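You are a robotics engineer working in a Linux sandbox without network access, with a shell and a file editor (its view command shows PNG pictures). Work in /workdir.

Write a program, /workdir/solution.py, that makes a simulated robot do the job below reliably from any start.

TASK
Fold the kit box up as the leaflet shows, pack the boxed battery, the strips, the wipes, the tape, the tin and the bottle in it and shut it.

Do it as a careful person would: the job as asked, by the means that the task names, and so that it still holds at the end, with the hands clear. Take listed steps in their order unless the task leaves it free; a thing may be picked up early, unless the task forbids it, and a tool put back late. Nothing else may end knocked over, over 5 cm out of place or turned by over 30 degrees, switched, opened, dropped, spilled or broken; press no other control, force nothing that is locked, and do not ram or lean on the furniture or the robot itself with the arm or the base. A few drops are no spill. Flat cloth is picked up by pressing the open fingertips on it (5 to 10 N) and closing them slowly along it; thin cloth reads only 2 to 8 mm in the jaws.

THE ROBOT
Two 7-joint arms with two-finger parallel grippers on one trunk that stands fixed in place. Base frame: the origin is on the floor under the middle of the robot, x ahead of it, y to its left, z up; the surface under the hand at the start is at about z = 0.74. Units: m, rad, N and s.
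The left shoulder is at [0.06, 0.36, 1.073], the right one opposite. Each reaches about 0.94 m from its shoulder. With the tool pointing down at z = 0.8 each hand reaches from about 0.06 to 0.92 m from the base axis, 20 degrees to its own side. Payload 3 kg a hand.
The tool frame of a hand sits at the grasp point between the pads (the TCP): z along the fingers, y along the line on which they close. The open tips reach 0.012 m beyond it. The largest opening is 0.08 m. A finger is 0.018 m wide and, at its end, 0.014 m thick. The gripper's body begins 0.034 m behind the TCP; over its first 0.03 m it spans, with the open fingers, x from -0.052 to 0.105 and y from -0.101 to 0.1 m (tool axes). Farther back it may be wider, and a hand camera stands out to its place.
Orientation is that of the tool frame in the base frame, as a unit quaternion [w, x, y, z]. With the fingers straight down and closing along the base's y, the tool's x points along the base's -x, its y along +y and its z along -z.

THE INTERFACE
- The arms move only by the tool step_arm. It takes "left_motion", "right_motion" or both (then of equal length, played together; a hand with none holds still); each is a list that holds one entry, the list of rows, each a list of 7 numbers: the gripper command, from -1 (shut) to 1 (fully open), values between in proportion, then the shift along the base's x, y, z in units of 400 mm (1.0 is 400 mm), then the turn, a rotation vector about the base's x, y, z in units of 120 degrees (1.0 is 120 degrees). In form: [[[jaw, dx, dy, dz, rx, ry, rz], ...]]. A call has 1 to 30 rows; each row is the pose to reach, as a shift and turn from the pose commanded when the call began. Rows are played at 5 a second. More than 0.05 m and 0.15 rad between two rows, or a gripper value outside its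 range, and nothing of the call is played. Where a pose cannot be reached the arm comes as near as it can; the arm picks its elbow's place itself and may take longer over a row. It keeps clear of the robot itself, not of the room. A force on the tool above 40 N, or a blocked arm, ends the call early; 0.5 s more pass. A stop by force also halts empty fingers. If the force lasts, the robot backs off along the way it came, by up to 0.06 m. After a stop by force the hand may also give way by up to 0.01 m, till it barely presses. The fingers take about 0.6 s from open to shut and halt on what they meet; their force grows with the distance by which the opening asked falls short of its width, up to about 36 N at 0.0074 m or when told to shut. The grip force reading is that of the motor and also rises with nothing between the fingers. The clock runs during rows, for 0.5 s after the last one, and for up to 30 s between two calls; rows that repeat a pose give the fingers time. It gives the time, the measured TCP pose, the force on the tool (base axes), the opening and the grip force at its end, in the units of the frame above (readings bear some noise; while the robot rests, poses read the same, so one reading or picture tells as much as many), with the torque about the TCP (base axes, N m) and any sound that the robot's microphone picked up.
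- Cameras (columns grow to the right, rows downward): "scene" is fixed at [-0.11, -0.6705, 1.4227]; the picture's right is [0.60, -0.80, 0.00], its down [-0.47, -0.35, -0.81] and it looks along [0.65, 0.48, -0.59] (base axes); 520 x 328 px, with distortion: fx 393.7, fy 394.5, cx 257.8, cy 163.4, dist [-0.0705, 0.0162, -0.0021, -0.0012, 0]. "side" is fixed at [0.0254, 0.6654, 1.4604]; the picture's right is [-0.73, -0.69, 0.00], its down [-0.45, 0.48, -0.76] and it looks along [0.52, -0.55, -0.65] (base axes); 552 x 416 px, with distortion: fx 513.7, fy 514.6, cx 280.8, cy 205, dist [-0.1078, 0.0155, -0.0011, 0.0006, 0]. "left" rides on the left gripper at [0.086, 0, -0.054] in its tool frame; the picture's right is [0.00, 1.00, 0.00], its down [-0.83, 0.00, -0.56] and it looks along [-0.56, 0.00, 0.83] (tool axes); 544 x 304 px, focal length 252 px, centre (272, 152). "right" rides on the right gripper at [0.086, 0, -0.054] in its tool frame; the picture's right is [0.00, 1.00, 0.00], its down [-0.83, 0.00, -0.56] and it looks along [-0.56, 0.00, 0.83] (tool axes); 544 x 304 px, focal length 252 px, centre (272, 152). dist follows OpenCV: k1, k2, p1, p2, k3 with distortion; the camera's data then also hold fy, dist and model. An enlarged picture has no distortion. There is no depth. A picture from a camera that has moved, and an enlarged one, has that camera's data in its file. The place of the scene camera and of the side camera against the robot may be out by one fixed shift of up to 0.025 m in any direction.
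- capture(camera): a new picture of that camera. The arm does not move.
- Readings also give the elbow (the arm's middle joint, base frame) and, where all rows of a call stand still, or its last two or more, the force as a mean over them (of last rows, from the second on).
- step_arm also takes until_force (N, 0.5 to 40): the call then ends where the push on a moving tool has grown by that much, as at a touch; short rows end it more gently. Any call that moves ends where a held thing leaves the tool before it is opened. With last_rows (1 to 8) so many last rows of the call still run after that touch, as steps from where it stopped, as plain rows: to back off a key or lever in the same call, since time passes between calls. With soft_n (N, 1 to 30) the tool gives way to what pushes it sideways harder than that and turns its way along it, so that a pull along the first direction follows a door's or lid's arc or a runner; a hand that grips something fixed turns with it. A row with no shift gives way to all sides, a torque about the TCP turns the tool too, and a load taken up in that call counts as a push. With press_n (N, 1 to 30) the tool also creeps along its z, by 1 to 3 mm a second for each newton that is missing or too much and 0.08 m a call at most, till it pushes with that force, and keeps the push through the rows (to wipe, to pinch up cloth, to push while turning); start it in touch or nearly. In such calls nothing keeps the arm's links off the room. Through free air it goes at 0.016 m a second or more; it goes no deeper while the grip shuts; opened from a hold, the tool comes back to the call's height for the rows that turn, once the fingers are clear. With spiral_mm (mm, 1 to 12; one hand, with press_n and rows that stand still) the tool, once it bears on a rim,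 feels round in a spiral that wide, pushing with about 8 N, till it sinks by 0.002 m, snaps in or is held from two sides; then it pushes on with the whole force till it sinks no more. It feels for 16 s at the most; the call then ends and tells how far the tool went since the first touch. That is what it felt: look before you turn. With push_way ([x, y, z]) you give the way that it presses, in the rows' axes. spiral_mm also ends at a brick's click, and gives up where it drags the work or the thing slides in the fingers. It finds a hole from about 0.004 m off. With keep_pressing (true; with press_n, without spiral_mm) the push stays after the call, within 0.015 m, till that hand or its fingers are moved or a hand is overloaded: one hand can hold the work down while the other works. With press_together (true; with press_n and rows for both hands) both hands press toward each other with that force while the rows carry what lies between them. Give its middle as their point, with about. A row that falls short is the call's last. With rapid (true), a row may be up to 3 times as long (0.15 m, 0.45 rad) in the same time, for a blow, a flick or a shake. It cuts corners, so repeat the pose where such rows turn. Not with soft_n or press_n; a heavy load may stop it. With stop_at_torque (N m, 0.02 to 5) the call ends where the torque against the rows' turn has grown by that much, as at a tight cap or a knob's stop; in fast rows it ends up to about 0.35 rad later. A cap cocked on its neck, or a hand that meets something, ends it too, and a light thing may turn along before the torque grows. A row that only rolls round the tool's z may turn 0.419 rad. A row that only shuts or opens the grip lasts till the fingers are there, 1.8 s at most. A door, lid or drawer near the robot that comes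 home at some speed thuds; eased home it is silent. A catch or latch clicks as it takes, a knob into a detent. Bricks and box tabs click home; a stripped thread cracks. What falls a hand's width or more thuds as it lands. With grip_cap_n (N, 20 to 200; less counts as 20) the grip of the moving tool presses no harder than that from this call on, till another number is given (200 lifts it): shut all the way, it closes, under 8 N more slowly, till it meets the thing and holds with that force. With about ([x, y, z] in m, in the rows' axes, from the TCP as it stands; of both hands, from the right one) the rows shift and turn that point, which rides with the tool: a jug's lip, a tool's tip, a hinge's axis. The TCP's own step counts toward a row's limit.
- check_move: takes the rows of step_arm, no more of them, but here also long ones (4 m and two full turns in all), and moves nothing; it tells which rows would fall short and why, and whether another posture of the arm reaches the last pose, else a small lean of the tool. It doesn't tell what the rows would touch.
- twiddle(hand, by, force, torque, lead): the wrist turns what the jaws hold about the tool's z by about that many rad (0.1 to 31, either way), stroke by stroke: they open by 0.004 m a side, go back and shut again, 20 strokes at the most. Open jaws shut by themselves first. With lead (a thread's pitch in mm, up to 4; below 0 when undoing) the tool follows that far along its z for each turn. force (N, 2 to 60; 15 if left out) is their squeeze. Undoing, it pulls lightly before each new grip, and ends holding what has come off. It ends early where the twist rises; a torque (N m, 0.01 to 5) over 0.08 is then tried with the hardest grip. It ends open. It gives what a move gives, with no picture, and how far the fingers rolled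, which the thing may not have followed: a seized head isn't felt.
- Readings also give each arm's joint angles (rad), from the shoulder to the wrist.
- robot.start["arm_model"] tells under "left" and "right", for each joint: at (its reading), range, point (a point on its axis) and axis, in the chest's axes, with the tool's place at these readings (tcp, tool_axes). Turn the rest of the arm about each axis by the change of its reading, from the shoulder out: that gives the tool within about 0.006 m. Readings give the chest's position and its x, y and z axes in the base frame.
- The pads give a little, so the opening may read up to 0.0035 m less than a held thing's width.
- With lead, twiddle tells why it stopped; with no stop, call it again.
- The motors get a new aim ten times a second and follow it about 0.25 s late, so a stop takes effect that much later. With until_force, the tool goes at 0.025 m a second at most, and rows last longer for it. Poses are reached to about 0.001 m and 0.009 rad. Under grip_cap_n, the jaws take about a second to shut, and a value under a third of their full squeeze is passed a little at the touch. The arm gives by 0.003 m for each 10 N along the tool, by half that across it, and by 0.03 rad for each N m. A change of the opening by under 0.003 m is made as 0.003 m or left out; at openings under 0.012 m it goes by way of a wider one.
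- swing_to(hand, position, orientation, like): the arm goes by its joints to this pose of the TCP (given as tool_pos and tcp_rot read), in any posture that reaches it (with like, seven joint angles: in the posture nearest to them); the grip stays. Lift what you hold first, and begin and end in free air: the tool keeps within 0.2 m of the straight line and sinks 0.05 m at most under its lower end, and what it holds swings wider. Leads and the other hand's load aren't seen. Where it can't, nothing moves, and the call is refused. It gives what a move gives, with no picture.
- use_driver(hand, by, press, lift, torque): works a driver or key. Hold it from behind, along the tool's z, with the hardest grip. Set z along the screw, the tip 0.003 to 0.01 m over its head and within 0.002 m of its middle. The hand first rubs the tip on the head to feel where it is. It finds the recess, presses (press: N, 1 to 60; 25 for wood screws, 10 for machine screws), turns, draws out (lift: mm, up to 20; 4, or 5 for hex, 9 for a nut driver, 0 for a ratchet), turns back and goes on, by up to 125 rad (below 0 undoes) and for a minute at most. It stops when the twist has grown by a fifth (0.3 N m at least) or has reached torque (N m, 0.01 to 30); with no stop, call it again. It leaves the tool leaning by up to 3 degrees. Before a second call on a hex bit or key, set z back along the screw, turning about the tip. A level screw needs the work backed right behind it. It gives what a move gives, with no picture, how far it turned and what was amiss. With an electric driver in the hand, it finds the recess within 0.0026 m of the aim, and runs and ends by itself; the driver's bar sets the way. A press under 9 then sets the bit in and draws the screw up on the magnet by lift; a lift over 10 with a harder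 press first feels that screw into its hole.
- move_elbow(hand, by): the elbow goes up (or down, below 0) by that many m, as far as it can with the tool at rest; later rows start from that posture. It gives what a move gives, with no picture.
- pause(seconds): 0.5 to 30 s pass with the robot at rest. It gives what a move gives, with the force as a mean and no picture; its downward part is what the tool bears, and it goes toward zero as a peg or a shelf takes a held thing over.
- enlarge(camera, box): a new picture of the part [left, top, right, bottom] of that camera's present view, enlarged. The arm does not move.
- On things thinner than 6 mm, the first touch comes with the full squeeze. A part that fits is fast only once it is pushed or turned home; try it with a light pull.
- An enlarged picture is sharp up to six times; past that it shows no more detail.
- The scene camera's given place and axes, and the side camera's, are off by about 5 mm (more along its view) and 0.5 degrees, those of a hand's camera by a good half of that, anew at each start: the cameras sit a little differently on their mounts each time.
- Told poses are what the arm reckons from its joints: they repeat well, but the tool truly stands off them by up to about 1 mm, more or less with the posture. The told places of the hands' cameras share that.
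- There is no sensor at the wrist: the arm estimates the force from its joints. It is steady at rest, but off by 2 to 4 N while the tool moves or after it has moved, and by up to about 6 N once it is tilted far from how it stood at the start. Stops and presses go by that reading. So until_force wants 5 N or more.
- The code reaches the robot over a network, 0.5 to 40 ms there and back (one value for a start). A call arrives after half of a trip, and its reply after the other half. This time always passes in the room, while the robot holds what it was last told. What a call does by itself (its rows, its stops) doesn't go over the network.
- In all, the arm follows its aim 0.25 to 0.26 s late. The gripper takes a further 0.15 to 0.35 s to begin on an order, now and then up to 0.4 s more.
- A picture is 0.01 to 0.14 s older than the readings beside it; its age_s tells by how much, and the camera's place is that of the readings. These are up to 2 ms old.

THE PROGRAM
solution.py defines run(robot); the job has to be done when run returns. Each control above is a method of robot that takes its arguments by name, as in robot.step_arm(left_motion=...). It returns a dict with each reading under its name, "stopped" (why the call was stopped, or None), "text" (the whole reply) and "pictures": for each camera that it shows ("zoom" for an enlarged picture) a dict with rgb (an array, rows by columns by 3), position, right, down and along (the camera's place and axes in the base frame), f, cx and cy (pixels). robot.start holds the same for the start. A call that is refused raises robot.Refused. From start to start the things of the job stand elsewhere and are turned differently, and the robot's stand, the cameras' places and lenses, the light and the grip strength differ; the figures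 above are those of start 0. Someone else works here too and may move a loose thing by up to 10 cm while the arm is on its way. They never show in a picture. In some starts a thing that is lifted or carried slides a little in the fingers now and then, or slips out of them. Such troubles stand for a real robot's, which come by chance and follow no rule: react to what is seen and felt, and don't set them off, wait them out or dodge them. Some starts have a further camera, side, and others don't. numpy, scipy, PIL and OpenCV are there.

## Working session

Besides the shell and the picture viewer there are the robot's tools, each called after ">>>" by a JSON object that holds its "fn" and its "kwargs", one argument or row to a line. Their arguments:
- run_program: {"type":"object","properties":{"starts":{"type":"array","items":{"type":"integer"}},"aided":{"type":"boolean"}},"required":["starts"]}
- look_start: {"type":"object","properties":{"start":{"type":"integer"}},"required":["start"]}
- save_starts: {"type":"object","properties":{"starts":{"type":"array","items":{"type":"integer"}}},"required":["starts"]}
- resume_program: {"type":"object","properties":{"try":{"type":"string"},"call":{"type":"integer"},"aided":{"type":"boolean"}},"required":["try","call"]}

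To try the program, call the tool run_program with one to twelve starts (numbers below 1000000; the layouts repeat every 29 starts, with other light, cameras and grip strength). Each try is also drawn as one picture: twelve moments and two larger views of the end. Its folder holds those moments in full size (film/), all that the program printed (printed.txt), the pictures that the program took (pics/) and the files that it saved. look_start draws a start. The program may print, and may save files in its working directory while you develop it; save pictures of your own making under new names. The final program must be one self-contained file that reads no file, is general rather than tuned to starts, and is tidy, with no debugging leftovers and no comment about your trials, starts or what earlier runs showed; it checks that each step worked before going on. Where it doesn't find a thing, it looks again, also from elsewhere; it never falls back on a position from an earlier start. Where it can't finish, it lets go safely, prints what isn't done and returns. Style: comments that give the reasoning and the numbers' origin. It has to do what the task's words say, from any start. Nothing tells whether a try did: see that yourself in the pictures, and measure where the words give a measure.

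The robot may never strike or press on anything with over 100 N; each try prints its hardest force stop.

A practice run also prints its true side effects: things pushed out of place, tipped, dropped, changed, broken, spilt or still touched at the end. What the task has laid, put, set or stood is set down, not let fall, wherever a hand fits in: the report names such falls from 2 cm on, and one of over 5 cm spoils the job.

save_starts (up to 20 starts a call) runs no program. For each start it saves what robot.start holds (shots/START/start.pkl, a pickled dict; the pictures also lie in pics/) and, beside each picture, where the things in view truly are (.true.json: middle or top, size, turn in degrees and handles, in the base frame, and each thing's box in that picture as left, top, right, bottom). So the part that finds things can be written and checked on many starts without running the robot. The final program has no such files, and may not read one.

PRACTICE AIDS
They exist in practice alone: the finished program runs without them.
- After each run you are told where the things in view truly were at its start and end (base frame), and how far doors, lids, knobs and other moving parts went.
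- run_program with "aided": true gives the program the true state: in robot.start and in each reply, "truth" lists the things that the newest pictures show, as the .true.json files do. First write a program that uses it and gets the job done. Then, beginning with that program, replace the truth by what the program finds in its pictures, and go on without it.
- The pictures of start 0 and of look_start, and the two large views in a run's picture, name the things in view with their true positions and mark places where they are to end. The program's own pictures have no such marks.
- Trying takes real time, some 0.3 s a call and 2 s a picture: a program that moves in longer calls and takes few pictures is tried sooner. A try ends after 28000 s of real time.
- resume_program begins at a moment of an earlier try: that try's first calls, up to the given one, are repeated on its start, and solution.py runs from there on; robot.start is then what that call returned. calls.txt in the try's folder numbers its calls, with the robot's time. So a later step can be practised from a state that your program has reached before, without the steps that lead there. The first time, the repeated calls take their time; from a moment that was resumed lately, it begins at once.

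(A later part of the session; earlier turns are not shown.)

```bash
cd /workdir; ls; ls dev; wc -l dev/*.py; cat dev/mk.sh; cat dev/core.py
```

```text
dev
pics
runs
shots
solution.py
start0
tmp
allmock.sh
chunks.py
cm.py
core.py
core_v1.py
data.py
dbg.py
ears.py
f1.py
j1.py
job.py
job_v1.py
job_v2a.py
job_v2b.py
job_v3_straddle.py
job_v4.py
l.sh
last.sh
layouts.py
lg.sh
lib0.py
mk.sh
mock.py
mont.py
ortho.py
overview.py
p.py
packopt.py
packopt2.py
piv.py
plan.py
sv.py
t1.py
t10.py
t11.py
t12.py
t13.py
t14.py
t15.py
t16.py
t17.py
t18.py
t19.py
t2.py
t20.py
t21.py
t3.py
t4.py
t5.py
t6.py
t7.py
t8.py
t9.py
things.py
tl.py
tt.py
vision.py
x.py
x1.py
x2.py
x3.py
x4.py
x5.py
x6.py
x7.py
xc.py
xc2.py
xd.py
xw.py
    36 dev/chunks.py
    12 dev/cm.py
   268 dev/core.py
   160 dev/core_v1.py
    17 dev/data.py
   140 dev/dbg.py
    11 dev/ears.py
    15 dev/f1.py
     9 dev/j1.py
   991 dev/job.py
   304 dev/job_v1.py
   804 dev/job_v2a.py
   845 dev/job_v2b.py
   975 dev/job_v3_straddle.py
   991 dev/job_v4.py
    17 dev/layouts.py
    53 dev/lib0.py
    56 dev/mock.py
    13 dev/mont.py
    23 dev/ortho.py
    11 dev/overview.py
    15 dev/p.py
    49 dev/packopt.py
    49 dev/packopt2.py
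    14 dev/piv.py
   127 dev/plan.py
    10 dev/sv.py
    41 dev/t1.py
     9 dev/t10.py
    14 dev/t11.py
     9 dev/t12.py
    15 dev/t13.py
    12 dev/t14.py
    26 dev/t15.py
    15 dev/t16.py
    19 dev/t17.py
    15 dev/t18.py
    13 dev/t19.py
    10 dev/t2.py
    13 dev/t20.py
    12 dev/t21.py
    15 dev/t3.py
    32 dev/t4.py
    12 dev/t5.py
    13 dev/t6.py
    15 dev/t7.py
    25 dev/t8.py
    28 dev/t9.py
   165 dev/things.py
    24 dev/tl.py
     6 dev/tt.py
   255 dev/vision.py
    27 dev/x.py
    17 dev/x1.py
    24 dev/x2.py
    14 dev/x3.py
    21 dev/x4.py
    30 dev/x5.py
    15 dev/x6.py
    12 dev/x7.py
    15 dev/xc.py
    24 dev/xc2.py
    27 dev/xd.py
     3 dev/xw.py
  7057 total
#!/bin/bash
cd /workdir; cat dev/core.py dev/dbg.py dev/vision.py dev/things.py dev/plan.py dev/job.py dev/x.py > solution.py; python3 -c "exec(open('solution.py').read())"; python3 -m pyflakes solution.py 2>/dev/null | grep -i undefined; date +%T
import collections
import contextlib
import itertools
import re

import cv2
import numpy as np
from scipy.spatial.transform import Rotation

DEG = np.pi / 180
UP = np.array([0.0, 0.0, 1.0])
TIP = np.array([0.0, 0.0, 12.0])
WRIST = 207.0
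TABLE = 740.0
CARD = 3.0
HANDS = ('left', 'right')
SHOULDERS = {'left': np.array([60.0, 360.0]), 'right': np.array([60.0, -360.0])}


class Upset(Exception):
    """Something is not as expected: the hands let go, look again and repeat the step."""


# ---------------------------------------------------------------- geometry

def sin(a):
    return np.sin(a * DEG)


def cos(a):
    return np.cos(a * DEG)


def wrap(a, period=360):
    return (a + period / 2) % period - period / 2


def heading(a):
    return np.array([cos(a), sin(a), 0.0])


def bearing(way):
    return np.arctan2(way[1], way[0]) / DEG


def turn(axis, degrees):
    return cv2.Rodrigues(np.array(axis, float) * degrees * DEG)[0]


def attitude(camera, lean=0.0, toward=0.0):
    """Fingers down, the camera side facing `camera`; the hand's top then leans `toward` (headings, degrees)."""
    x = heading(camera)
    return turn(heading(toward + 90), lean) @ np.column_stack([x, np.cross(-UP, x), -UP])


def block(xs, ys, zs):
    return np.array(list(itertools.product(xs, ys, zs)), float)


class Frame:
    """The box's own axes: u toward the robot, v toward the lid, w up from the table."""

    def __init__(self, x, y, yaw, mirror=False):
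        self.origin, self.yaw, self.mirror = np.array([x, y, TABLE]), yaw, mirror
        self.axes = turn(UP, yaw) @ np.diag([-1.0 if mirror else 1.0, 1, 1])
        self.flip = np.diag([1, -1.0 if mirror else 1.0, 1])

    def point(self, p):
        return self.origin + np.array(p, float) @ self.axes.T

    def local(self, p):
        return (np.array(p, float) - self.origin) @ self.axes

    def way(self, d):
        return [float(a) for a in self.axes @ np.array(d, float)]

    def pose(self, p, R, part=TIP):
        """The TCP pose that puts the tool's point `part` at p."""
        return self.point(np.array(p, float) - R @ np.array(part, float)), self.axes @ R @ self.flip

    def unpose(self, pose, part=TIP):
        R = self.axes.T @ pose[1] @ self.flip
        return self.local(pose[0]) + R @ np.array(part, float), R


# ---------------------------------------------------------------- the hands

def other(hand):
    return HANDS[hand == 'left']


def hand_blocks(opening):
    """The hand as blocks (x range, y range, lowest z) in tool axes: fingers, their roots, body, plug box, camera, wrist."""
    gap = opening / 2
    fingers = [(-9, 9, *sorted((s * gap, s * (gap + thick))), z) for s in (1, -1) for thick, z in ((14, 12), (27, -14))]
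    return np.array(fingers + [(-31, 31, -101, 101, -34), (-54, -30, -16, 16, -47), (30, 105, -16, 16, -50), (-55, 55, -55, 55, -115)])


def hand_corners(p, R):
    """Points on the lower edges of the hand whose fingertips are at p."""
    corners = [block((x0, x1), np.linspace(y0, y1, 2 + int((y1 - y0) / 60)), (z,)) for x0, x1, y0, y1, z in hand_blocks(0)]
    return (np.vstack(corners) - TIP) @ R.T + p


def gap_to(points, pose, blocks):
    """How far the points stay from the blocks, which go on upward because the hand comes from above."""
    q = ((points - pose[0]) @ pose[1])[:, None]
    x0, x1, y0, y1, z = blocks.T
    return np.maximum.reduce([x0 - q[..., 0], q[..., 0] - x1, y0 - q[..., 1], q[..., 1] - y1, q[..., 2] - z]).min(initial=500)


def tool_pose(reading, hand):
    w, x, y, z = reading[hand + '_tcp_rot']
    return np.array(reading[hand + '_tool_pos']) * 1000, Rotation.from_quat([x, y, z, w]).as_matrix()


def wrist_roll(hand, pose):
    """The last joint's angle for this pose, counted from the middle of its range, which goes 164 degrees either way."""
    return wrap(bearing(pose[1][:, 0]) - bearing(pose[0][:2] - SHOULDERS[hand]) - (135 if hand == 'left' else 225))


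def stretch(hand, pose):
    """How far the wrist is from the shoulder's axis, and how near it may come before the elbow is folded right up."""
    wrist = pose[0] - WRIST * pose[1][:, 2]
    # Folded up, the arm keeps joint 6 200 mm from the shoulder, and the hand's axis lies 88 mm beyond that joint.
    return np.linalg.norm(wrist[:2] - SHOULDERS[hand]), 88 + np.sqrt(max(204 ** 2 - (wrist[2] - 1073) ** 2, 135 ** 2))


def eased(hand, p, R, margin):
    """The pose, leaning away from the shoulder about the fingertips if it is too near for the arm."""
    reach, least = stretch(hand, (p, R))
    lean = turn(heading(bearing(p[:2] - SHOULDERS[hand]) + 90), np.clip(least + margin - reach, 0, 110) / (WRIST + TIP[2]) / DEG)
    return p + R @ TIP - lean @ R @ TIP, lean @ R


def robot_parts(reading):
    """Convex bodies around the fingers, hands and wrists, to be left out of the pictures."""
    parts = []
    for hand in HANDS:
        (p, R), gap = tool_pose(reading, hand), reading[hand + '_opening'] * 500
        own = [np.vstack([block((-9, 9), (s * gap, s * (gap + 14)), (low,)), block((-9, 9), (s * gap, s * (gap + thick)), (high,))])
               for s in (1, -1) for low, high, thick in ((12, -9, 14), (-6, -36, 27))]
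        own += [block((-54, 31), (-102, 102), (-36, -115)), block((-50, 50), (-50, 50), (-115, -260))]
        parts += [corners @ R.T + p for corners in own]
    return parts


class Arms:
    """Plays poses (base frame; position, rotation and perhaps an opening) and keeps track of what was commanded."""

    def __init__(self, robot):
        self.robot, self.last = robot, robot.start
        self.aim = {hand: self.pose(hand) for hand in HANDS}
        self.jaw = {hand: self.opening(hand) for hand in HANDS}
        self.unsure, self.clicks, self.cramped = set(), 0, 0

    def pose(self, hand):
        return tool_pose(self.last, hand)

    def opening(self, hand):
        return self.last[hand + '_opening'] * 1000

    def force(self, hand):
        return np.array(self.last[hand + '_wrist_force'], float)

    def rolled(self, hand):
        """The last joint's reading, counted like `wrist_roll`."""
        return (self.last[hand + '_joint angles'][6] / DEG + 45) * (1 if hand == 'left' else -1)

    def holds(self, hand):
        """Fingers that have lost their load read no force until they meet."""
        return self.opening(hand) > 10 and self.last[hand + '_finger_force'] > 6

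    def route(self, hand, poses, opening=None, step=40.0, twist=8.0, margin=0):
        """Rows through the poses, at most `step` mm and `twist` degrees apart."""
        (p0, R0), rows, jaw = self.aim[hand], [], self.jaw[hand] if opening is None else opening
        rolled = self.rolled(hand)
        for p, R, *more in poses:
            jaw = more[0] if more else jaw
            # A roll may have to go the long way round, to stay within the last joint's range.
            roll = wrap(bearing(R[:, 0]) - bearing(R0[:, 0]))
            if abs(roll) > 30:
                roll += 360 * round((wrist_roll(hand, (p, R)) - rolled - roll) / 360)
            rolled += roll
            tilt = Rotation.from_matrix(turn(UP, -roll) @ R @ R0.T).as_rotvec() / DEG
            n = int(max(1, np.ceil(np.linalg.norm(p - p0) / step), np.ceil(np.hypot(roll, np.linalg.norm(tilt)) / twist)))
            for n in (n, 2 * n, 4 * n):
                way = [eased(hand, p0 + (p - p0) * k, turn(UP, roll * k) @ turn(tilt, k) @ R0, margin + self.cramped) for k in np.arange(n + 1) / n]
                if all(np.trace(a[1].T @ b[1]) > 1 + 2 * cos(8.4) for a, b in zip(way, way[1:])):
                    break
            # The first lean for a greater margin takes rows of its own.
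            first = Rotation.from_matrix(way[0][1] @ R0.T).as_rotvec() / DEG * (not rows)
            m = int(np.linalg.norm(first) / 8 + 0.99)
            rows += [(p0 + (way[0][0] - p0) * k, turn(first, k) @ R0, jaw) for k in np.arange(1, m + 1) / max(m, 1)]
            rows += [(*pose, jaw) for pose in way[1:]]
            p0, R0 = p, R
        return rows

    def play(self, routes, may_stop=False, carrying=False, **options):
        """Plays each hand's rows. A stop is an upset, unless it may stop: then the answer tells whether it got through."""
        n, done, slips = max(map(len, routes.values())), 0, 0
        routes = {hand: rows + rows[-1:] * (n - len(rows)) for hand, rows in routes.items()}
        while done < n:
            end, motions = min(n, done + 30), {}
            for hand, rows in routes.items():
                p0, R0 = self.aim[hand]
                motions[hand] = np.array([[np.clip(jaw / 40 - 1, -1, 1), *(p - p0) / 400,
                                           *Rotation.from_matrix(R @ R0.T).as_rotvec() / (120 * DEG)] for p, R, jaw in rows[done:end]])
                end = min([end, *done + np.flatnonzero(abs(motions[hand][:, 1:]).max(1) > 0.99)])
            self.last = self.robot.step_arm(**{hand + '_motion': [rows[:end - done].tolist()] for hand, rows in motions.items()}, **options)
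            self.clicks += sum(line.count('click') for line in self.last['text'].splitlines() if line.startswith('heard'))
            why = self.last['stopped'] or ('out of reach' if 'out of reach' in self.last['text'] else None)
            if re.search(r'4[\d, ]* at its end', self.last['text']):
                # The elbow is folded right up, in a posture that needs more room than most.
                self.cramped = min(self.cramped + 10, 40)
            for hand, rows in routes.items():
                p, R, self.jaw[hand] = rows[end - 1]
                if 'press_n' in options:
                    # The press has crept along its way; the aim lies 1 mm beyond the tool for each 4 N.
                    way = np.array(options['push_way'])
                    p = p + way * (way @ (self.pose(hand)[0] - p) - 0.25 * way @ self.force(hand))
                self.aim[hand] = self.pose(hand) if why else (p, R)
                if why or 'press_n' in options:
                    self.unsure.add(hand)
            if why and 'left the tool' in why and not carrying and slips < 6:
                # A finger that slides off a panel it pushes reads like a lost load: go on from that row.
                row = re.search(r'row (\d+)', why)
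                end, slips = done + (int(row.group(1)) - 1 if row else 0), slips + 1
            elif why and (why == 'out of reach' or not may_stop):
                raise Upset(why)
            elif why:
                return False
            done = end
        return True

    def move(self, hand, *poses, opening=None, step=40.0, twist=8.0, free=False, **options):
        through = self.play({hand: self.route(hand, poses or [self.aim[hand]], opening, step, twist)}, **options)
        if free and through:
            self.resync(hand)
        return through

    def press(self, hand, poses, force, way, **options):
        return self.move(hand, *poses, press_n=force, push_way=way, **options)

    def go(self, poses, **options):
        """Moves through free air with one hand or both, and stands still long enough for a sharp picture."""
        self.play({hand: self.route(hand, way + way[-1:] * 2, margin=20) for hand, way in poses.items()}, **options)
        for hand in poses:
            self.resync(hand)

    def resync(self, hand):
        """In free air the tool stands where it is commanded, which a press or a stop has left unknown."""
        if hand in self.unsure or np.linalg.norm(self.pose(hand)[0] - self.aim[hand][0]) > 1.5:
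            self.aim[hand] = self.pose(hand)
            self.unsure.discard(hand)

    def unwind(self, hand):
        """Near the trunk the shoulder's first and third joints wind up against each other, which costs reach later."""
        joints = self.last[hand + '_joint angles']
        if abs(joints[2]) > 0.7:
            with contextlib.suppress(self.robot.Refused):
                self.last = self.robot.swing_to(hand=hand, position=self.last[hand + '_tool_pos'], orientation=self.last[hand + '_tcp_rot'],
                                                like=[0.6, -0.3, 0, joints[3], 0, 1.0, 0.6])
                log('   unwound', hand, np.round(joints, 1), np.round(self.last[hand + '_joint angles'], 1))  # DEV
                self.aim[hand] = self.pose(hand)

    def pause(self, seconds):
        self.last = self.robot.pause(seconds=seconds)
```

```bash
cd /workdir; cat dev/vision.py dev/things.py
```

```text
# ---------------------------------------------------------------- the blank

def both_ways(half):
    """A panel that is symmetric about the v axis, from the corners on its +u side."""
    return half + [(-u, v) for u, v in half[::-1]]


def make_panels():
    """name: (parent, point on the crease, heading from the crease to the free edge, flat outline)."""
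    panels = {
        'floor': (None, None, None, both_ways([(106.5, -89), (106.5, 89)])),
        'front': ('floor', (0, -89), -90, both_ways([(107, -139), (107, -89)])),
        'top': ('front', (0, -139), -90, both_ways([(103.3, -146), (103.3, -139)])),
        'inner': ('top', (0, -146), -90, both_ways([(41, -194.3), (43, -197.3), (73, -197.3), (75, -194.3), (101.3, -194.3), (103.3, -146)])),
        'back': ('floor', (0, 89), 90, both_ways([(106, 89), (106, 139)])),
        'lid': ('back', (0, 139), 90, both_ways([(102.7, 139), (102.7, 307)])),
        'flap': ('lid', (0, 307), 90, both_ways([(97.5, 307), (85.5, 348.2)]))}
    for s, end in ((1, 'near'), (-1, 'far')):
        def side(*corners):
            return [(s * u, v) for u, v in corners[::s]]
        panels[end + ' side'] = ('floor', (s * 106.5, 0), 90 - s * 90,
                                 side((106.5, -85.7), (156.5, -85.7), (156.5, 85.7), (106.5, 85.7)))
        panels[end + ' front ear'] = (end + ' side', (0, -85.7), -90,
                                      side((109.5, -145.7), (144.5, -145.7), (154.5, -125.5), (154.5, -85.7), (109.5, -85.7)))
        panels[end + ' back ear'] = (end + ' side', (0, 85.7), 90,
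                                     side((109.5, 85.7), (154.5, 85.7), (154.5, 123), (144.5, 143), (109.5, 143)))
        panels[end + ' wing'] = ('lid', (s * 102, 0), 90 - s * 90,
                                 side((102, 146), (111, 147), (121, 154), (136, 175.5), (143.8, 191.5), (143.8, 284.5), (102, 300)))
    return panels


PANELS = make_panels()


def rim_samples(outline, spacing=7.0):
    """Points along an anticlockwise outline (corners left out) and the outline's direction there."""
    points, ways = [], []
    for a, b in zip(np.array(outline, float), np.roll(outline, -1, 0)):
        length = np.linalg.norm(b - a)
        n = max(1, int(length / spacing))
        points += [np.r_[a + (b - a) * (k + 0.5) / n, 0] for k in range(n)]
        ways += [np.r_[(b - a) / length, 0]] * n
    return np.array(points), np.array(ways)


RIMS = {name: rim_samples(panel[3]) for name, panel in PANELS.items()}
CORNERS = {name: np.array([(u, v, 0.0) for u, v in panel[3]]) for name, panel in PANELS.items()}


def unfold(place, folds):
    """Rotation and offset that take each flat panel's middle plane to the base frame."""
    frames = {}
    for name, (parent, crease, out, _) in PANELS.items():
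        if parent is None:
            frames[name] = place.axes, place.point([0, 0, CARD / 2])
            continue
        R, t = frames[parent]
        fold, crease = turn(heading(out - 90), folds.get(name, 0)), np.r_[crease, 0.0]
        frames[name] = R @ fold, t + R @ (crease - fold @ crease)
    return frames


def solids(place, folds):
    """The corners of each panel's two faces, in the base frame."""
    return [np.vstack([CORNERS[name] + [0, 0, w] for w in (-CARD / 2, CARD / 2)]) @ R.T + t
            for name, (R, t) in unfold(place, folds).items()]


# ---------------------------------------------------------------- pictures

class View:
    """One picture of a hand's camera, balanced so that the grey table reads 1 in each colour."""

    def __init__(self, picture, hand, mount, robot_parts):
        self.hand, self.f = hand, picture['f']
        self.middle = np.array([picture['cx'], picture['cy']]) - 0.5
        self.told = np.array(picture['position']) * 1000, np.column_stack([picture[k] for k in ('right', 'down', 'along')])
        self.mount(mount)
        self.colours = None
        rgb = cv2.GaussianBlur(np.array(picture['rgb'], np.float32), (0, 0), 0.7)
        self.free = self.cover(robot_parts, grow=4) == 0
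        # The grey fingers give the light's cast roughly: their cooler half, as card close by tints them.
        own, pixels = rgb[::2, ::2][~self.free[::2, ::2]], rgb[::3, ::3][self.free[::3, ::3]]
        own, pixels = own[own.mean(1) >= np.median(own.mean(1))], pixels[(pixels.mean(1) > 45) & (pixels.mean(1) < 190)]
        own = own / own.mean(1, keepdims=True)
        grey = 110 * np.median(own[own[:, 0] - own[:, 2] <= np.median(own[:, 0] - own[:, 2])], 0)
        for spread in (0.2, 0.15):
            plain = pixels[np.ptp(pixels / grey, axis=1) < spread * (pixels / grey).mean(1)]
            grey = np.median(plain, 0) if len(plain) > 50 else grey
        self.rgb = rgb / grey
        r, g, b = cv2.split(self.rgb)
        self.light = (r + g + b) / 3
        self.warmth = r - b
        self.green = (g - (r + b) / 2) / (self.light + 0.1)
        self.card = (self.warmth > 0.2 * (self.light + 0.1)) & (self.warmth < 0.8 * self.light) & (abs(self.green) < 0.12)

    def mount(self, error):
        """Takes out the camera's error on its mount: a shift (mm) and a turn (degrees) in its own axes."""
        place, axes = self.told
        self.place, self.axes = place + axes @ error[:3], axes @ turn(error[3:], 1)

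    def depth(self, points):
        return (points - self.place) @ self.axes[:, 2]

    def pixel(self, points):
        q = (points - self.place) @ self.axes
        return self.middle + self.f * q[..., :2] / np.maximum(q[..., 2:], 5)

    def ground(self, pixels, z):
        ray = np.concatenate([(pixels - self.middle) / self.f, np.ones(np.shape(pixels)[:-1] + (1,))], -1) @ self.axes.T
        return self.place + ray * (z - self.place[2]) / np.minimum(ray[..., 2:], -0.05)

    def cover(self, bodies, grow=0):
        """Where convex bodies (each given by its corners) lie in the picture."""
        mask = np.zeros((int(self.middle[1] * 2 + 1), int(self.middle[0] * 2 + 1)), np.uint8)
        for corners in bodies:
            d = self.depth(corners) - 15
            ahead, behind = corners[d > 0], corners[d <= 0]
            if len(ahead) and len(behind):
                share = (d[d > 0, None] / (d[d > 0, None] - d[None, d <= 0]))[..., None]
                ahead = np.vstack([ahead, (ahead[:, None] * (1 - share) + behind[None] * share).reshape(-1, 3)])
            if len(ahead):
                cv2.fillConvexPoly(mask, cv2.convexHull(np.int32(self.pixel(ahead) * 8)), 1, shift=3)
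        return cv2.dilate(mask, np.ones((2 * grow + 1,) * 2, np.uint8))

    @staticmethod
    def read(image, pixels):
        """The image's values at these pixels (rows by columns by 2), 0 outside it."""
        return cv2.remap(np.float32(image), np.float32(pixels), None, cv2.INTER_LINEAR)

    def plan(self, image, xs, ys, z):
        """The image as seen from above on the level z: rows along x, columns along y."""
        return self.read(image, self.pixel(np.stack([*np.meshgrid(xs, ys, indexing='ij'), np.full((len(xs), len(ys)), z)], -1)))


def outline_matches(view, place, folds, reach):
    """Pairs points of the box's outline with the card's edge in the picture, up to `reach` pixels off."""
    frames, names, local, points, ways, outward = unfold(place, folds), [], [], [], [], []
    for name, (R, t) in frames.items():
        rim, way = RIMS[name]
        out = np.cross(way, [0, 0, 1]) @ R.T
        sight = view.place - (rim @ R.T + t)
        # The outline is that of the face turned to the camera. Cut edges are dark, unless they face up into the light.
        face = np.sign(sight @ R[:, 2]) * np.where((out[:, 2] > 0.5) & ((sight * out).sum(1) > 0), -1, 1)
        rim = rim + np.outer(face, [0, 0, CARD / 2])
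        names += [name] * len(rim)
        local.append(rim), points.append(rim @ R.T + t), ways.append(way @ R.T), outward.append(out)
    names, local, points, ways, outward = np.array(names), *map(np.vstack, (local, points, ways, outward))
    at = view.pixel(points)
    normal = (view.pixel(points + ways) - at) @ [[0, -1], [1, 0]]
    normal *= np.sign(((view.pixel(points + outward) - at) * normal).sum(1, keepdims=True))
    normal /= np.linalg.norm(normal, axis=1, keepdims=True) + 1e-9
    steps = np.arange(-reach - 3, reach + 3.1, 0.5)
    lines = at[:, None] + steps[:, None] * normal[:, None]
    # Only edges against the table count: 4 to 9 mm farther out, the box must have ended.
    beyond = at[:, None] + (np.array([4.0, 6.5, 9])[:, None] * view.f / np.maximum(view.depth(points), 40)[:, None, None] + 1) * normal[:, None]
    free = view.read(view.free, lines) > 0.99
    seen = (view.read(view.cover(solids(place, folds)), beyond).max(1) == 0) & (view.depth(points) > 40)
    seen &= free[:, abs(steps) <= 3].all(1)
    warmth, card = view.read(view.warmth, lines), view.read(view.card, lines) > 0.5
    drop = (warmth[:, :-4] - warmth[:, 4:])[:, 4:-4]
    valid = card[:, :-12] & ~card[:, 12:] & free[:, :-12] & free[:, 12:]
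    steps = steps[6:-6]
    k = np.argmax(drop * valid * (1 - 0.5 * abs(steps) / reach), 1)
    rows = np.arange(len(k))
    found = seen & valid[rows, k] & (drop[rows, k] > 0.06)
    share = np.maximum(drop - 0.5 * drop[rows, k, None], 0) * (abs(steps - steps[k, None]) <= 2) + 1e-9
    edge = at + normal * ((share * steps).sum(1) / share.sum(1))[:, None]
    # The card is known to about 0.6 mm, which close by counts for more than the picture's one pixel.
    normal /= np.hypot(1, 0.6 * view.f / np.maximum(view.depth(points), 40))[:, None]
    return dict(names=names[found], local=local[found], edge=edge[found], normal=normal[found], seen=names[seen])


def misses(view, match, frames):
    """How far, in pixels, each matched point of the outline lies from its edge."""
    points = np.empty_like(match['local'])
    for name, (R, t) in frames.items():
        mine = match['names'] == name
        points[mine] = match['local'][mine] @ R.T + t
    return ((view.pixel(points) - match['edge']) * match['normal']).sum(1)


def fit_box(views, place, folds, slack, mounts=None, reaches=(14, 8, 4, 3), off=40):
    """Fits the box's place, the folds named in `slack` (each with its spread in degrees) and, if given, the mounts."""
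    loose, hands = list(slack), list(mounts or ())
    start = np.r_[place.origin[:2], place.yaw, [folds.get(name, 0) for name in loose], np.zeros(6 * len(hands))]
    spread = np.r_[off, off, off / 3, [slack[name] for name in loose], [2, 2, 3, 0.3, 0.3, 0.3] * len(hands)]

    def model(x):
        for k, hand in enumerate(hands):
            mounts[hand] = x[3 + len(loose) + 6 * k:][:6]
        for view in views if hands else ():
            view.mount(mounts[view.hand])
        return Frame(*x[:3], place.mirror), {**folds, **dict(zip(loose, x[3:]))}

    def residuals(x):
        frames = unfold(*model(x))
        return np.concatenate([misses(view, match, frames) for view, match in zip(views, matches)])

    x = start.copy()
    for reach in reaches:
        matches = [outline_matches(view, *model(x), reach) for view in views]
        r = residuals(x)
        J = np.column_stack([(residuals(x + 0.1 * e) - r) / 0.1 for e in np.eye(len(x))])
        step = np.zeros(len(x))
        for scale in (reach, reach / 2, reach / 4, reach / 4):
            # Neighbouring points share their errors, so each counts as if it were 2 pixels unsure.
            weight = 0.25 / (1 + ((r + J @ step) / scale) ** 2) ** 2
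            H = J.T * weight @ J + np.diag(spread ** -2)
            step = np.linalg.solve(H, (start - x) / spread ** 2 - J.T * weight @ r)
        x += step
    matches, unsure = [outline_matches(view, *model(x), reaches[-1]) for view in views], np.sqrt(np.diag(np.linalg.inv(H)))
    share = (abs(residuals(x)) < 1.5).sum() / max(sum(len(match['seen']) for match in matches), 30)
    misfit = sum(((view.cover(solids(*model(x))) > 0) != view.card)[view.free].sum() for view in views)
    return Fit(*model(x), share, max(*unsure[:2], 2 * unsure[2]), misfit)


# The share of the outline that is found, the place's uncertainty in mm, and the pixels that box and card don't have in common.
Fit = collections.namedtuple('Fit', 'place folds share unsure misfit')


def search_box(views, place, folds, yaws):
    """The place, anywhere on the table, where the box's shape covers the most card and the least else."""
    cell, z = 8.0, place.origin[2]
    xs, ys, n = np.arange(-300, 1500, cell), np.arange(-1000, 1000, cell), 60
    plans = [view.plan(np.where(view.card, 1, -1) * view.free, xs, ys, z) for view in views]
    best = (-np.inf, place)
    for yaw in yaws:
        bodies, score = solids(Frame(*place.origin[:2], yaw, place.mirror), folds), 0
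        for view, plan in zip(views, plans):
            shape = np.zeros((2 * n + 1,) * 2, np.float32)
            for corners in bodies:
                shadow = view.place + (corners - view.place) * (view.place[2] - z) / np.maximum(view.place[2] - corners[:, 2:], 20)
                cv2.fillConvexPoly(shape, cv2.convexHull(np.int32(((shadow - place.origin)[:, 1::-1] / cell + n) * 8)), 1, shift=3)
            score = score + cv2.matchTemplate(plan, shape, cv2.TM_CCORR)
        i, j = np.unravel_index(score.argmax(), score.shape)
        best = max(best, (score[i, j], Frame(xs[i + n], ys[j + n], yaw, place.mirror)), key=lambda b: b[0])
    return best[1]


def lid_slope(views, place):
    """A lid that is nearly shut lies within the box's outline, but its print shows its height to two cameras.

    Answers with the slope (180 is level) at which the print lies alike in both pictures, and how alike that is.
    """
    print_on_lid, best = block(np.arange(-90, 91, 1.5), np.arange(200, 300, 1.5), (-CARD / 2,)), (-1, 0)
    for slope in np.arange(160, 186, 0.5):
        R, t = unfold(place, dict(back=88, lid=slope - 88))['lid']
        pixels = [view.pixel(print_on_lid @ R.T + t)[None] for view in views]
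        free = np.all([view.read(view.free, at) > 0.99 for view, at in zip(views, pixels)], 0)
        if free.mean() > 0.3:
            best = max(best, (np.corrcoef([view.read(view.light, at)[free] for view, at in zip(views, pixels)])[0, 1], slope))
    return best[::-1]


# ---------------------------------------------------------------- the things to pack

# Length, width and height, and the colour that gives each away.
ITEMS = {'battery': (102, 48, 17, 'black'), 'strips': (70, 40, 16, 'purple'), 'wipes': (58, 46, 18, 'green'),
         'tape': (44, 44, 20, 'orange'), 'tin': (40, 40, 18, 'white'), 'bottle': (70, 30, 18, 'blue')}
ROUND = ('tape', 'tin')
Spot = collections.namedtuple('Spot', 'middle yaw score')


def footprints(name, yaw):
    """The item's convex parts seen from above, about its middle; the bottle is a body and a cap."""
    length, width = ITEMS[name][:2]
    if name in ROUND:
        return [np.array([heading(a) * width / 2 for a in range(0, 360, 15)])]
    parts = ((-35, 15, 15), (15, 35, 7)) if name == 'bottle' else ((-length / 2, length / 2, width / 2),)
    return [block((a, b), (-half, half), (0,)) @ turn(UP, yaw).T for a, b, half in parts]


def colours(view):
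    r, g, b = cv2.split(view.rgb)
    light = view.light + 0.1
    plain = np.ptp(view.rgb, axis=2) < 0.13
    return dict(black=plain & (view.light < 0.53), dark=plain & (view.light < 0.68),
                purple=np.minimum(r, b) - g > 0.1 * light, green=g - np.maximum(r, b) > 0.14 * light,
                orange=(view.warmth > 0.66 * light) & (r - g > 0.33 * light), blue=(b - g > 0.22 * light) & (g > r),
                white=(view.light > 1.33) & (abs(view.warmth) < 0.2 * light), glare=view.light > 1.55)


def filled(mask, convex=False):
    """The mask with its cracks closed and its holes filled."""
    mask = cv2.morphologyEx(np.uint8(mask), cv2.MORPH_CLOSE, np.ones((3 + 2 * convex,) * 2, np.uint8))
    for outline in cv2.findContours(mask, cv2.RETR_EXTERNAL, cv2.CHAIN_APPROX_SIMPLE)[0]:
        cv2.fillPoly(mask, [cv2.convexHull(outline) if convex else outline], 1)
    return mask


def fit_item(view, name, evidence, middle, yaws, cell, reach):
    """Slides the item's outline over the picture as seen from above on the level of the item's top."""
    length, _, height, _ = ITEMS[name]
    top = middle + UP * height / 2
    shrink = 1 - height / (view.place[2] - top[2] + height)
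    slant = (view.place - top)[:2] * (1 - shrink)
    n, m = int((length * 0.56 + min(np.linalg.norm(slant), 45) + 6) / cell), int(reach / cell)
    steps = np.arange(-n - m, n + m + 1) * cell
    plan = view.plan(evidence, top[0] + steps, top[1] + steps, top[2])
    best, rim = Spot(middle, 0, -1), np.ones((2 * round(4.4 / cell) + 1,) * 2, np.uint8)
    for yaw in yaws:
        face, body = np.zeros((2, 2 * n + 1, 2 * n + 1), np.uint8)
        for part in footprints(name, yaw):
            for image, corners in ((face, part[:, :2]), (body, np.vstack([part[:, :2], part[:, :2] * shrink + slant]))):
                cv2.fillConvexPoly(image, cv2.convexHull(np.int32((corners[:, ::-1] / cell + n) * 16)), 1, shift=4)
        # The sides of the tin and the bottle are about as grey as the table, so they tell nothing.
        inside, around = face if name in ('tin', 'bottle') else body, cv2.dilate(body, rim) - body
        score = cv2.matchTemplate(plan, np.float32(inside / inside.sum() - around / max(around.sum(), 1)), cv2.TM_CCORR) / 2
        i, j = np.unravel_index(score.argmax(), score.shape)
        if score[i, j] > best.score:
            best = Spot(middle + np.array([i - m, j - m, 0]) * cell, yaw, float(score[i, j]))
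    return best


def find_item(view, name, level, near=None, radius=np.inf, key=None):
    """Every place where the picture shows the item lying on the given level, with a score of up to 1."""
    length, width, height = ITEMS[name][:3]
    key = key or ITEMS[name][3]
    if view.colours is None:
        view.colours = colours(view)
    has = view.colours
    # The cartons bear white print and an orange stripe; the tape's top may be lost in glare.
    main = (has[key] | has['glare'] & ~has['white'] if name == 'tape' else has[key]) & view.free
    more = False if name in ROUND else has['white'] if name == 'bottle' else has['orange'] | has['white']
    seeds = filled(main, convex=key in ('orange', 'purple', 'green', 'dark'))
    evidence = np.where(filled(seeds | more & view.free), 1, -1) * view.free
    _, _, stats, centres = cv2.connectedComponentsWithStats(seeds)
    spots = []
    for area, centre in zip(stats[1:, 4], centres[1:]):
        middle = view.ground(centre, level + height / 2)
        size = area * (view.depth(middle) / view.f) ** 3 * view.f / (view.place[2] - middle[2]) / (300 if key == 'blue' else length * width)
        if area < 12 or not 0.3 < size < 4 or near is not None and np.linalg.norm((middle - near)[:2]) > radius + length / 2:
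            continue
        turns = [0] if name in ROUND else np.arange(0, 360 if name == 'bottle' else 180, 10)
        spot = fit_item(view, name, evidence, middle, turns, 2.5, 35)
        for span in (6, 2) if spot.score > 0.35 else ():
            turns = [0] if name in ROUND else spot.yaw + np.linspace(-span, span, 5)
            spot = fit_item(view, name, evidence, spot.middle, turns, 0.8, 5)
        steps, top = np.arange(-38, 39, 2.0), spot.middle + UP * height / 2
        if name != 'tin' or view.plan(has['blue'], top[0] + steps, top[1] + steps, top[2]).mean() < 0.005:
            spots.append(spot)
    # Black turns to dark grey in a reflection, but shadows are dark grey too: the better of both readings counts.
    spots = sorted(spots + (find_item(view, name, level, near, radius, 'dark') if key == 'black' else []), key=lambda s: -s.score)
    return [spot for k, spot in enumerate(spots) if all(np.linalg.norm(spot.middle - s.middle) > 25 for s in spots[:k])]


def agree(views, name, levels, possible):
    """Where the pictures agree that the item lies: on a wrong level it shifts from view to view, as look-alikes do."""
    best = (-1, None)
    for level in levels:
        spots = [(spot, view) for view in views for spot in find_item(view, name, level) if spot.score > 0.45 and possible(spot.middle)]
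        for spot, _ in spots:
            group = [(other, view) for other, view in spots if np.linalg.norm(other.middle - spot.middle) < 14]
            weight = sum(other.score - 0.55 - np.linalg.norm(other.middle - spot.middle) / 150 for other, _ in group) - 0.05 * (level > TABLE)
            if weight > best[0] and any(other.score > 0.7 for other, _ in group):
                best = weight, max(group, key=lambda g: g[0].score - np.linalg.norm(g[0].middle - g[1].place) / 2000)[0]
    return best[1]


# ---------------------------------------------------------------- the room

class Leaflet:
    """The leaflet's stand: a wedge, 193 mm deep and 265 mm high, behind the foot of its printed face."""

    def __init__(self, a, b, level):
        self.half, self.middle = np.linalg.norm(b - a) / 2, np.r_[(a + b) / 2, level]
        self.axes = turn(UP, np.degrees(np.arctan2(*(b - a)[::-1])) - 90)

    def gap(self, points):
        """How far each point is from it, at least."""
        deep, aside, high = np.moveaxis((points - self.middle) @ self.axes, -1, 0)
        slope = (abs(deep - 96.5) - 96.5 * (1 - high / 265)) * cos(20)
        return np.where((slope > 0) & (abs(aside) > self.half), np.hypot(slope, abs(aside) - self.half),
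                        np.maximum(slope, abs(aside) - self.half))


def find_leaflet(views, box):
    """Seen from above, only the foot of the big white sheet lies at the same place in all the pictures."""
    level, cell = box.origin[2], 3.0
    xs, ys, points, votes = np.arange(box.origin[0], 1250, cell), np.arange(-650, 650, cell), [], 0
    for view in views:
        white = view.plan(filled((view.light > 1.33) & (abs(view.warmth) < 0.2 * view.light) & view.free), xs, ys, level) > 0.5
        white = cv2.morphologyEx(np.uint8(white), cv2.MORPH_OPEN, np.ones((3, 3), np.uint8))
        _, labels, stats, _ = cv2.connectedComponentsWithStats(white)
        sheet = (labels > 0) & (stats[labels, 4] * cell ** 2 > 8000)
        first, free = sheet.argmax(0), view.plan(view.free, xs, ys, level) > 0.99
        points += [(xs[i] - cell / 2, ys[j]) for j, i in enumerate(first) if i > 3 and free[i - 3, j]]
        votes = votes + np.where(sheet, 1, -1) * free
    points, best = np.array(points).reshape(-1, 2), []
    for angle in np.arange(-35, 35, 1.0) if len(points) else ():
        across = points @ heading(angle)[:2]
        counts, bins = np.histogram(across, np.arange(0, 1500, 3))
        peak = bins[np.convolve(counts, [1, 1, 1], 'same').argmax()] + 1.5
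        best = max(best, points[abs(across - peak) < 5], key=len)
    if len(best) < 60:
        return None
    # Seen edge-on, the sheet seems to go on beyond its foot. The foot is the 420 mm with the most votes just behind that line.
    line = np.polyfit(best[:, 1], best[:, 0], 1)
    votes = votes[np.clip(np.int32((np.polyval(line, ys) - xs[0]) / cell) + 3, 0, len(xs) - 1), np.arange(len(ys))]
    votes = np.convolve(votes, np.ones(round(420 / cell)), 'valid')
    likely = ys[np.flatnonzero(votes > 0.98 * votes.max())]
    return Leaflet(*[np.array([np.polyval(line, y), y]) for y in (likely[0], likely[-1] + 420)], level)


def find_table_edge(views, box):
    """The table's near edge, as (x at y = 0, slope): a long step in brightness, at the same place in all the pictures."""
    xs, ys = np.arange(190, box.origin[0] - 40, 2.0), np.arange(-560, 440, 5.0)
    steps, best = [], (0, None)
    for view in views:
        plain = cv2.erode(np.uint8(view.free & ~view.card), np.ones((5, 5), np.uint8))
        light = np.where(view.plan(plain, xs, ys, box.origin[2]) > 0.99, view.plan(view.light, xs, ys, box.origin[2]), np.nan)
        steps.append(np.nan_to_num(np.clip(abs(light[4:] - light[:-4]) - 0.02, 0, 0.08)))
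    for slope in np.arange(-0.1, 0.101, 0.01):
        shear = np.float32([[1, 0, 0], [-slope * 2.5, 1, -slope * ys[0] / 2]])
        score = sum(np.sqrt(cv2.warpAffine(step, shear, step.shape[::-1]).sum(1)) for step in steps)
        best = max(best, (score.max(), (xs[2 + score.argmax()], slope)), key=lambda b: b[0])
    return best[1]
```

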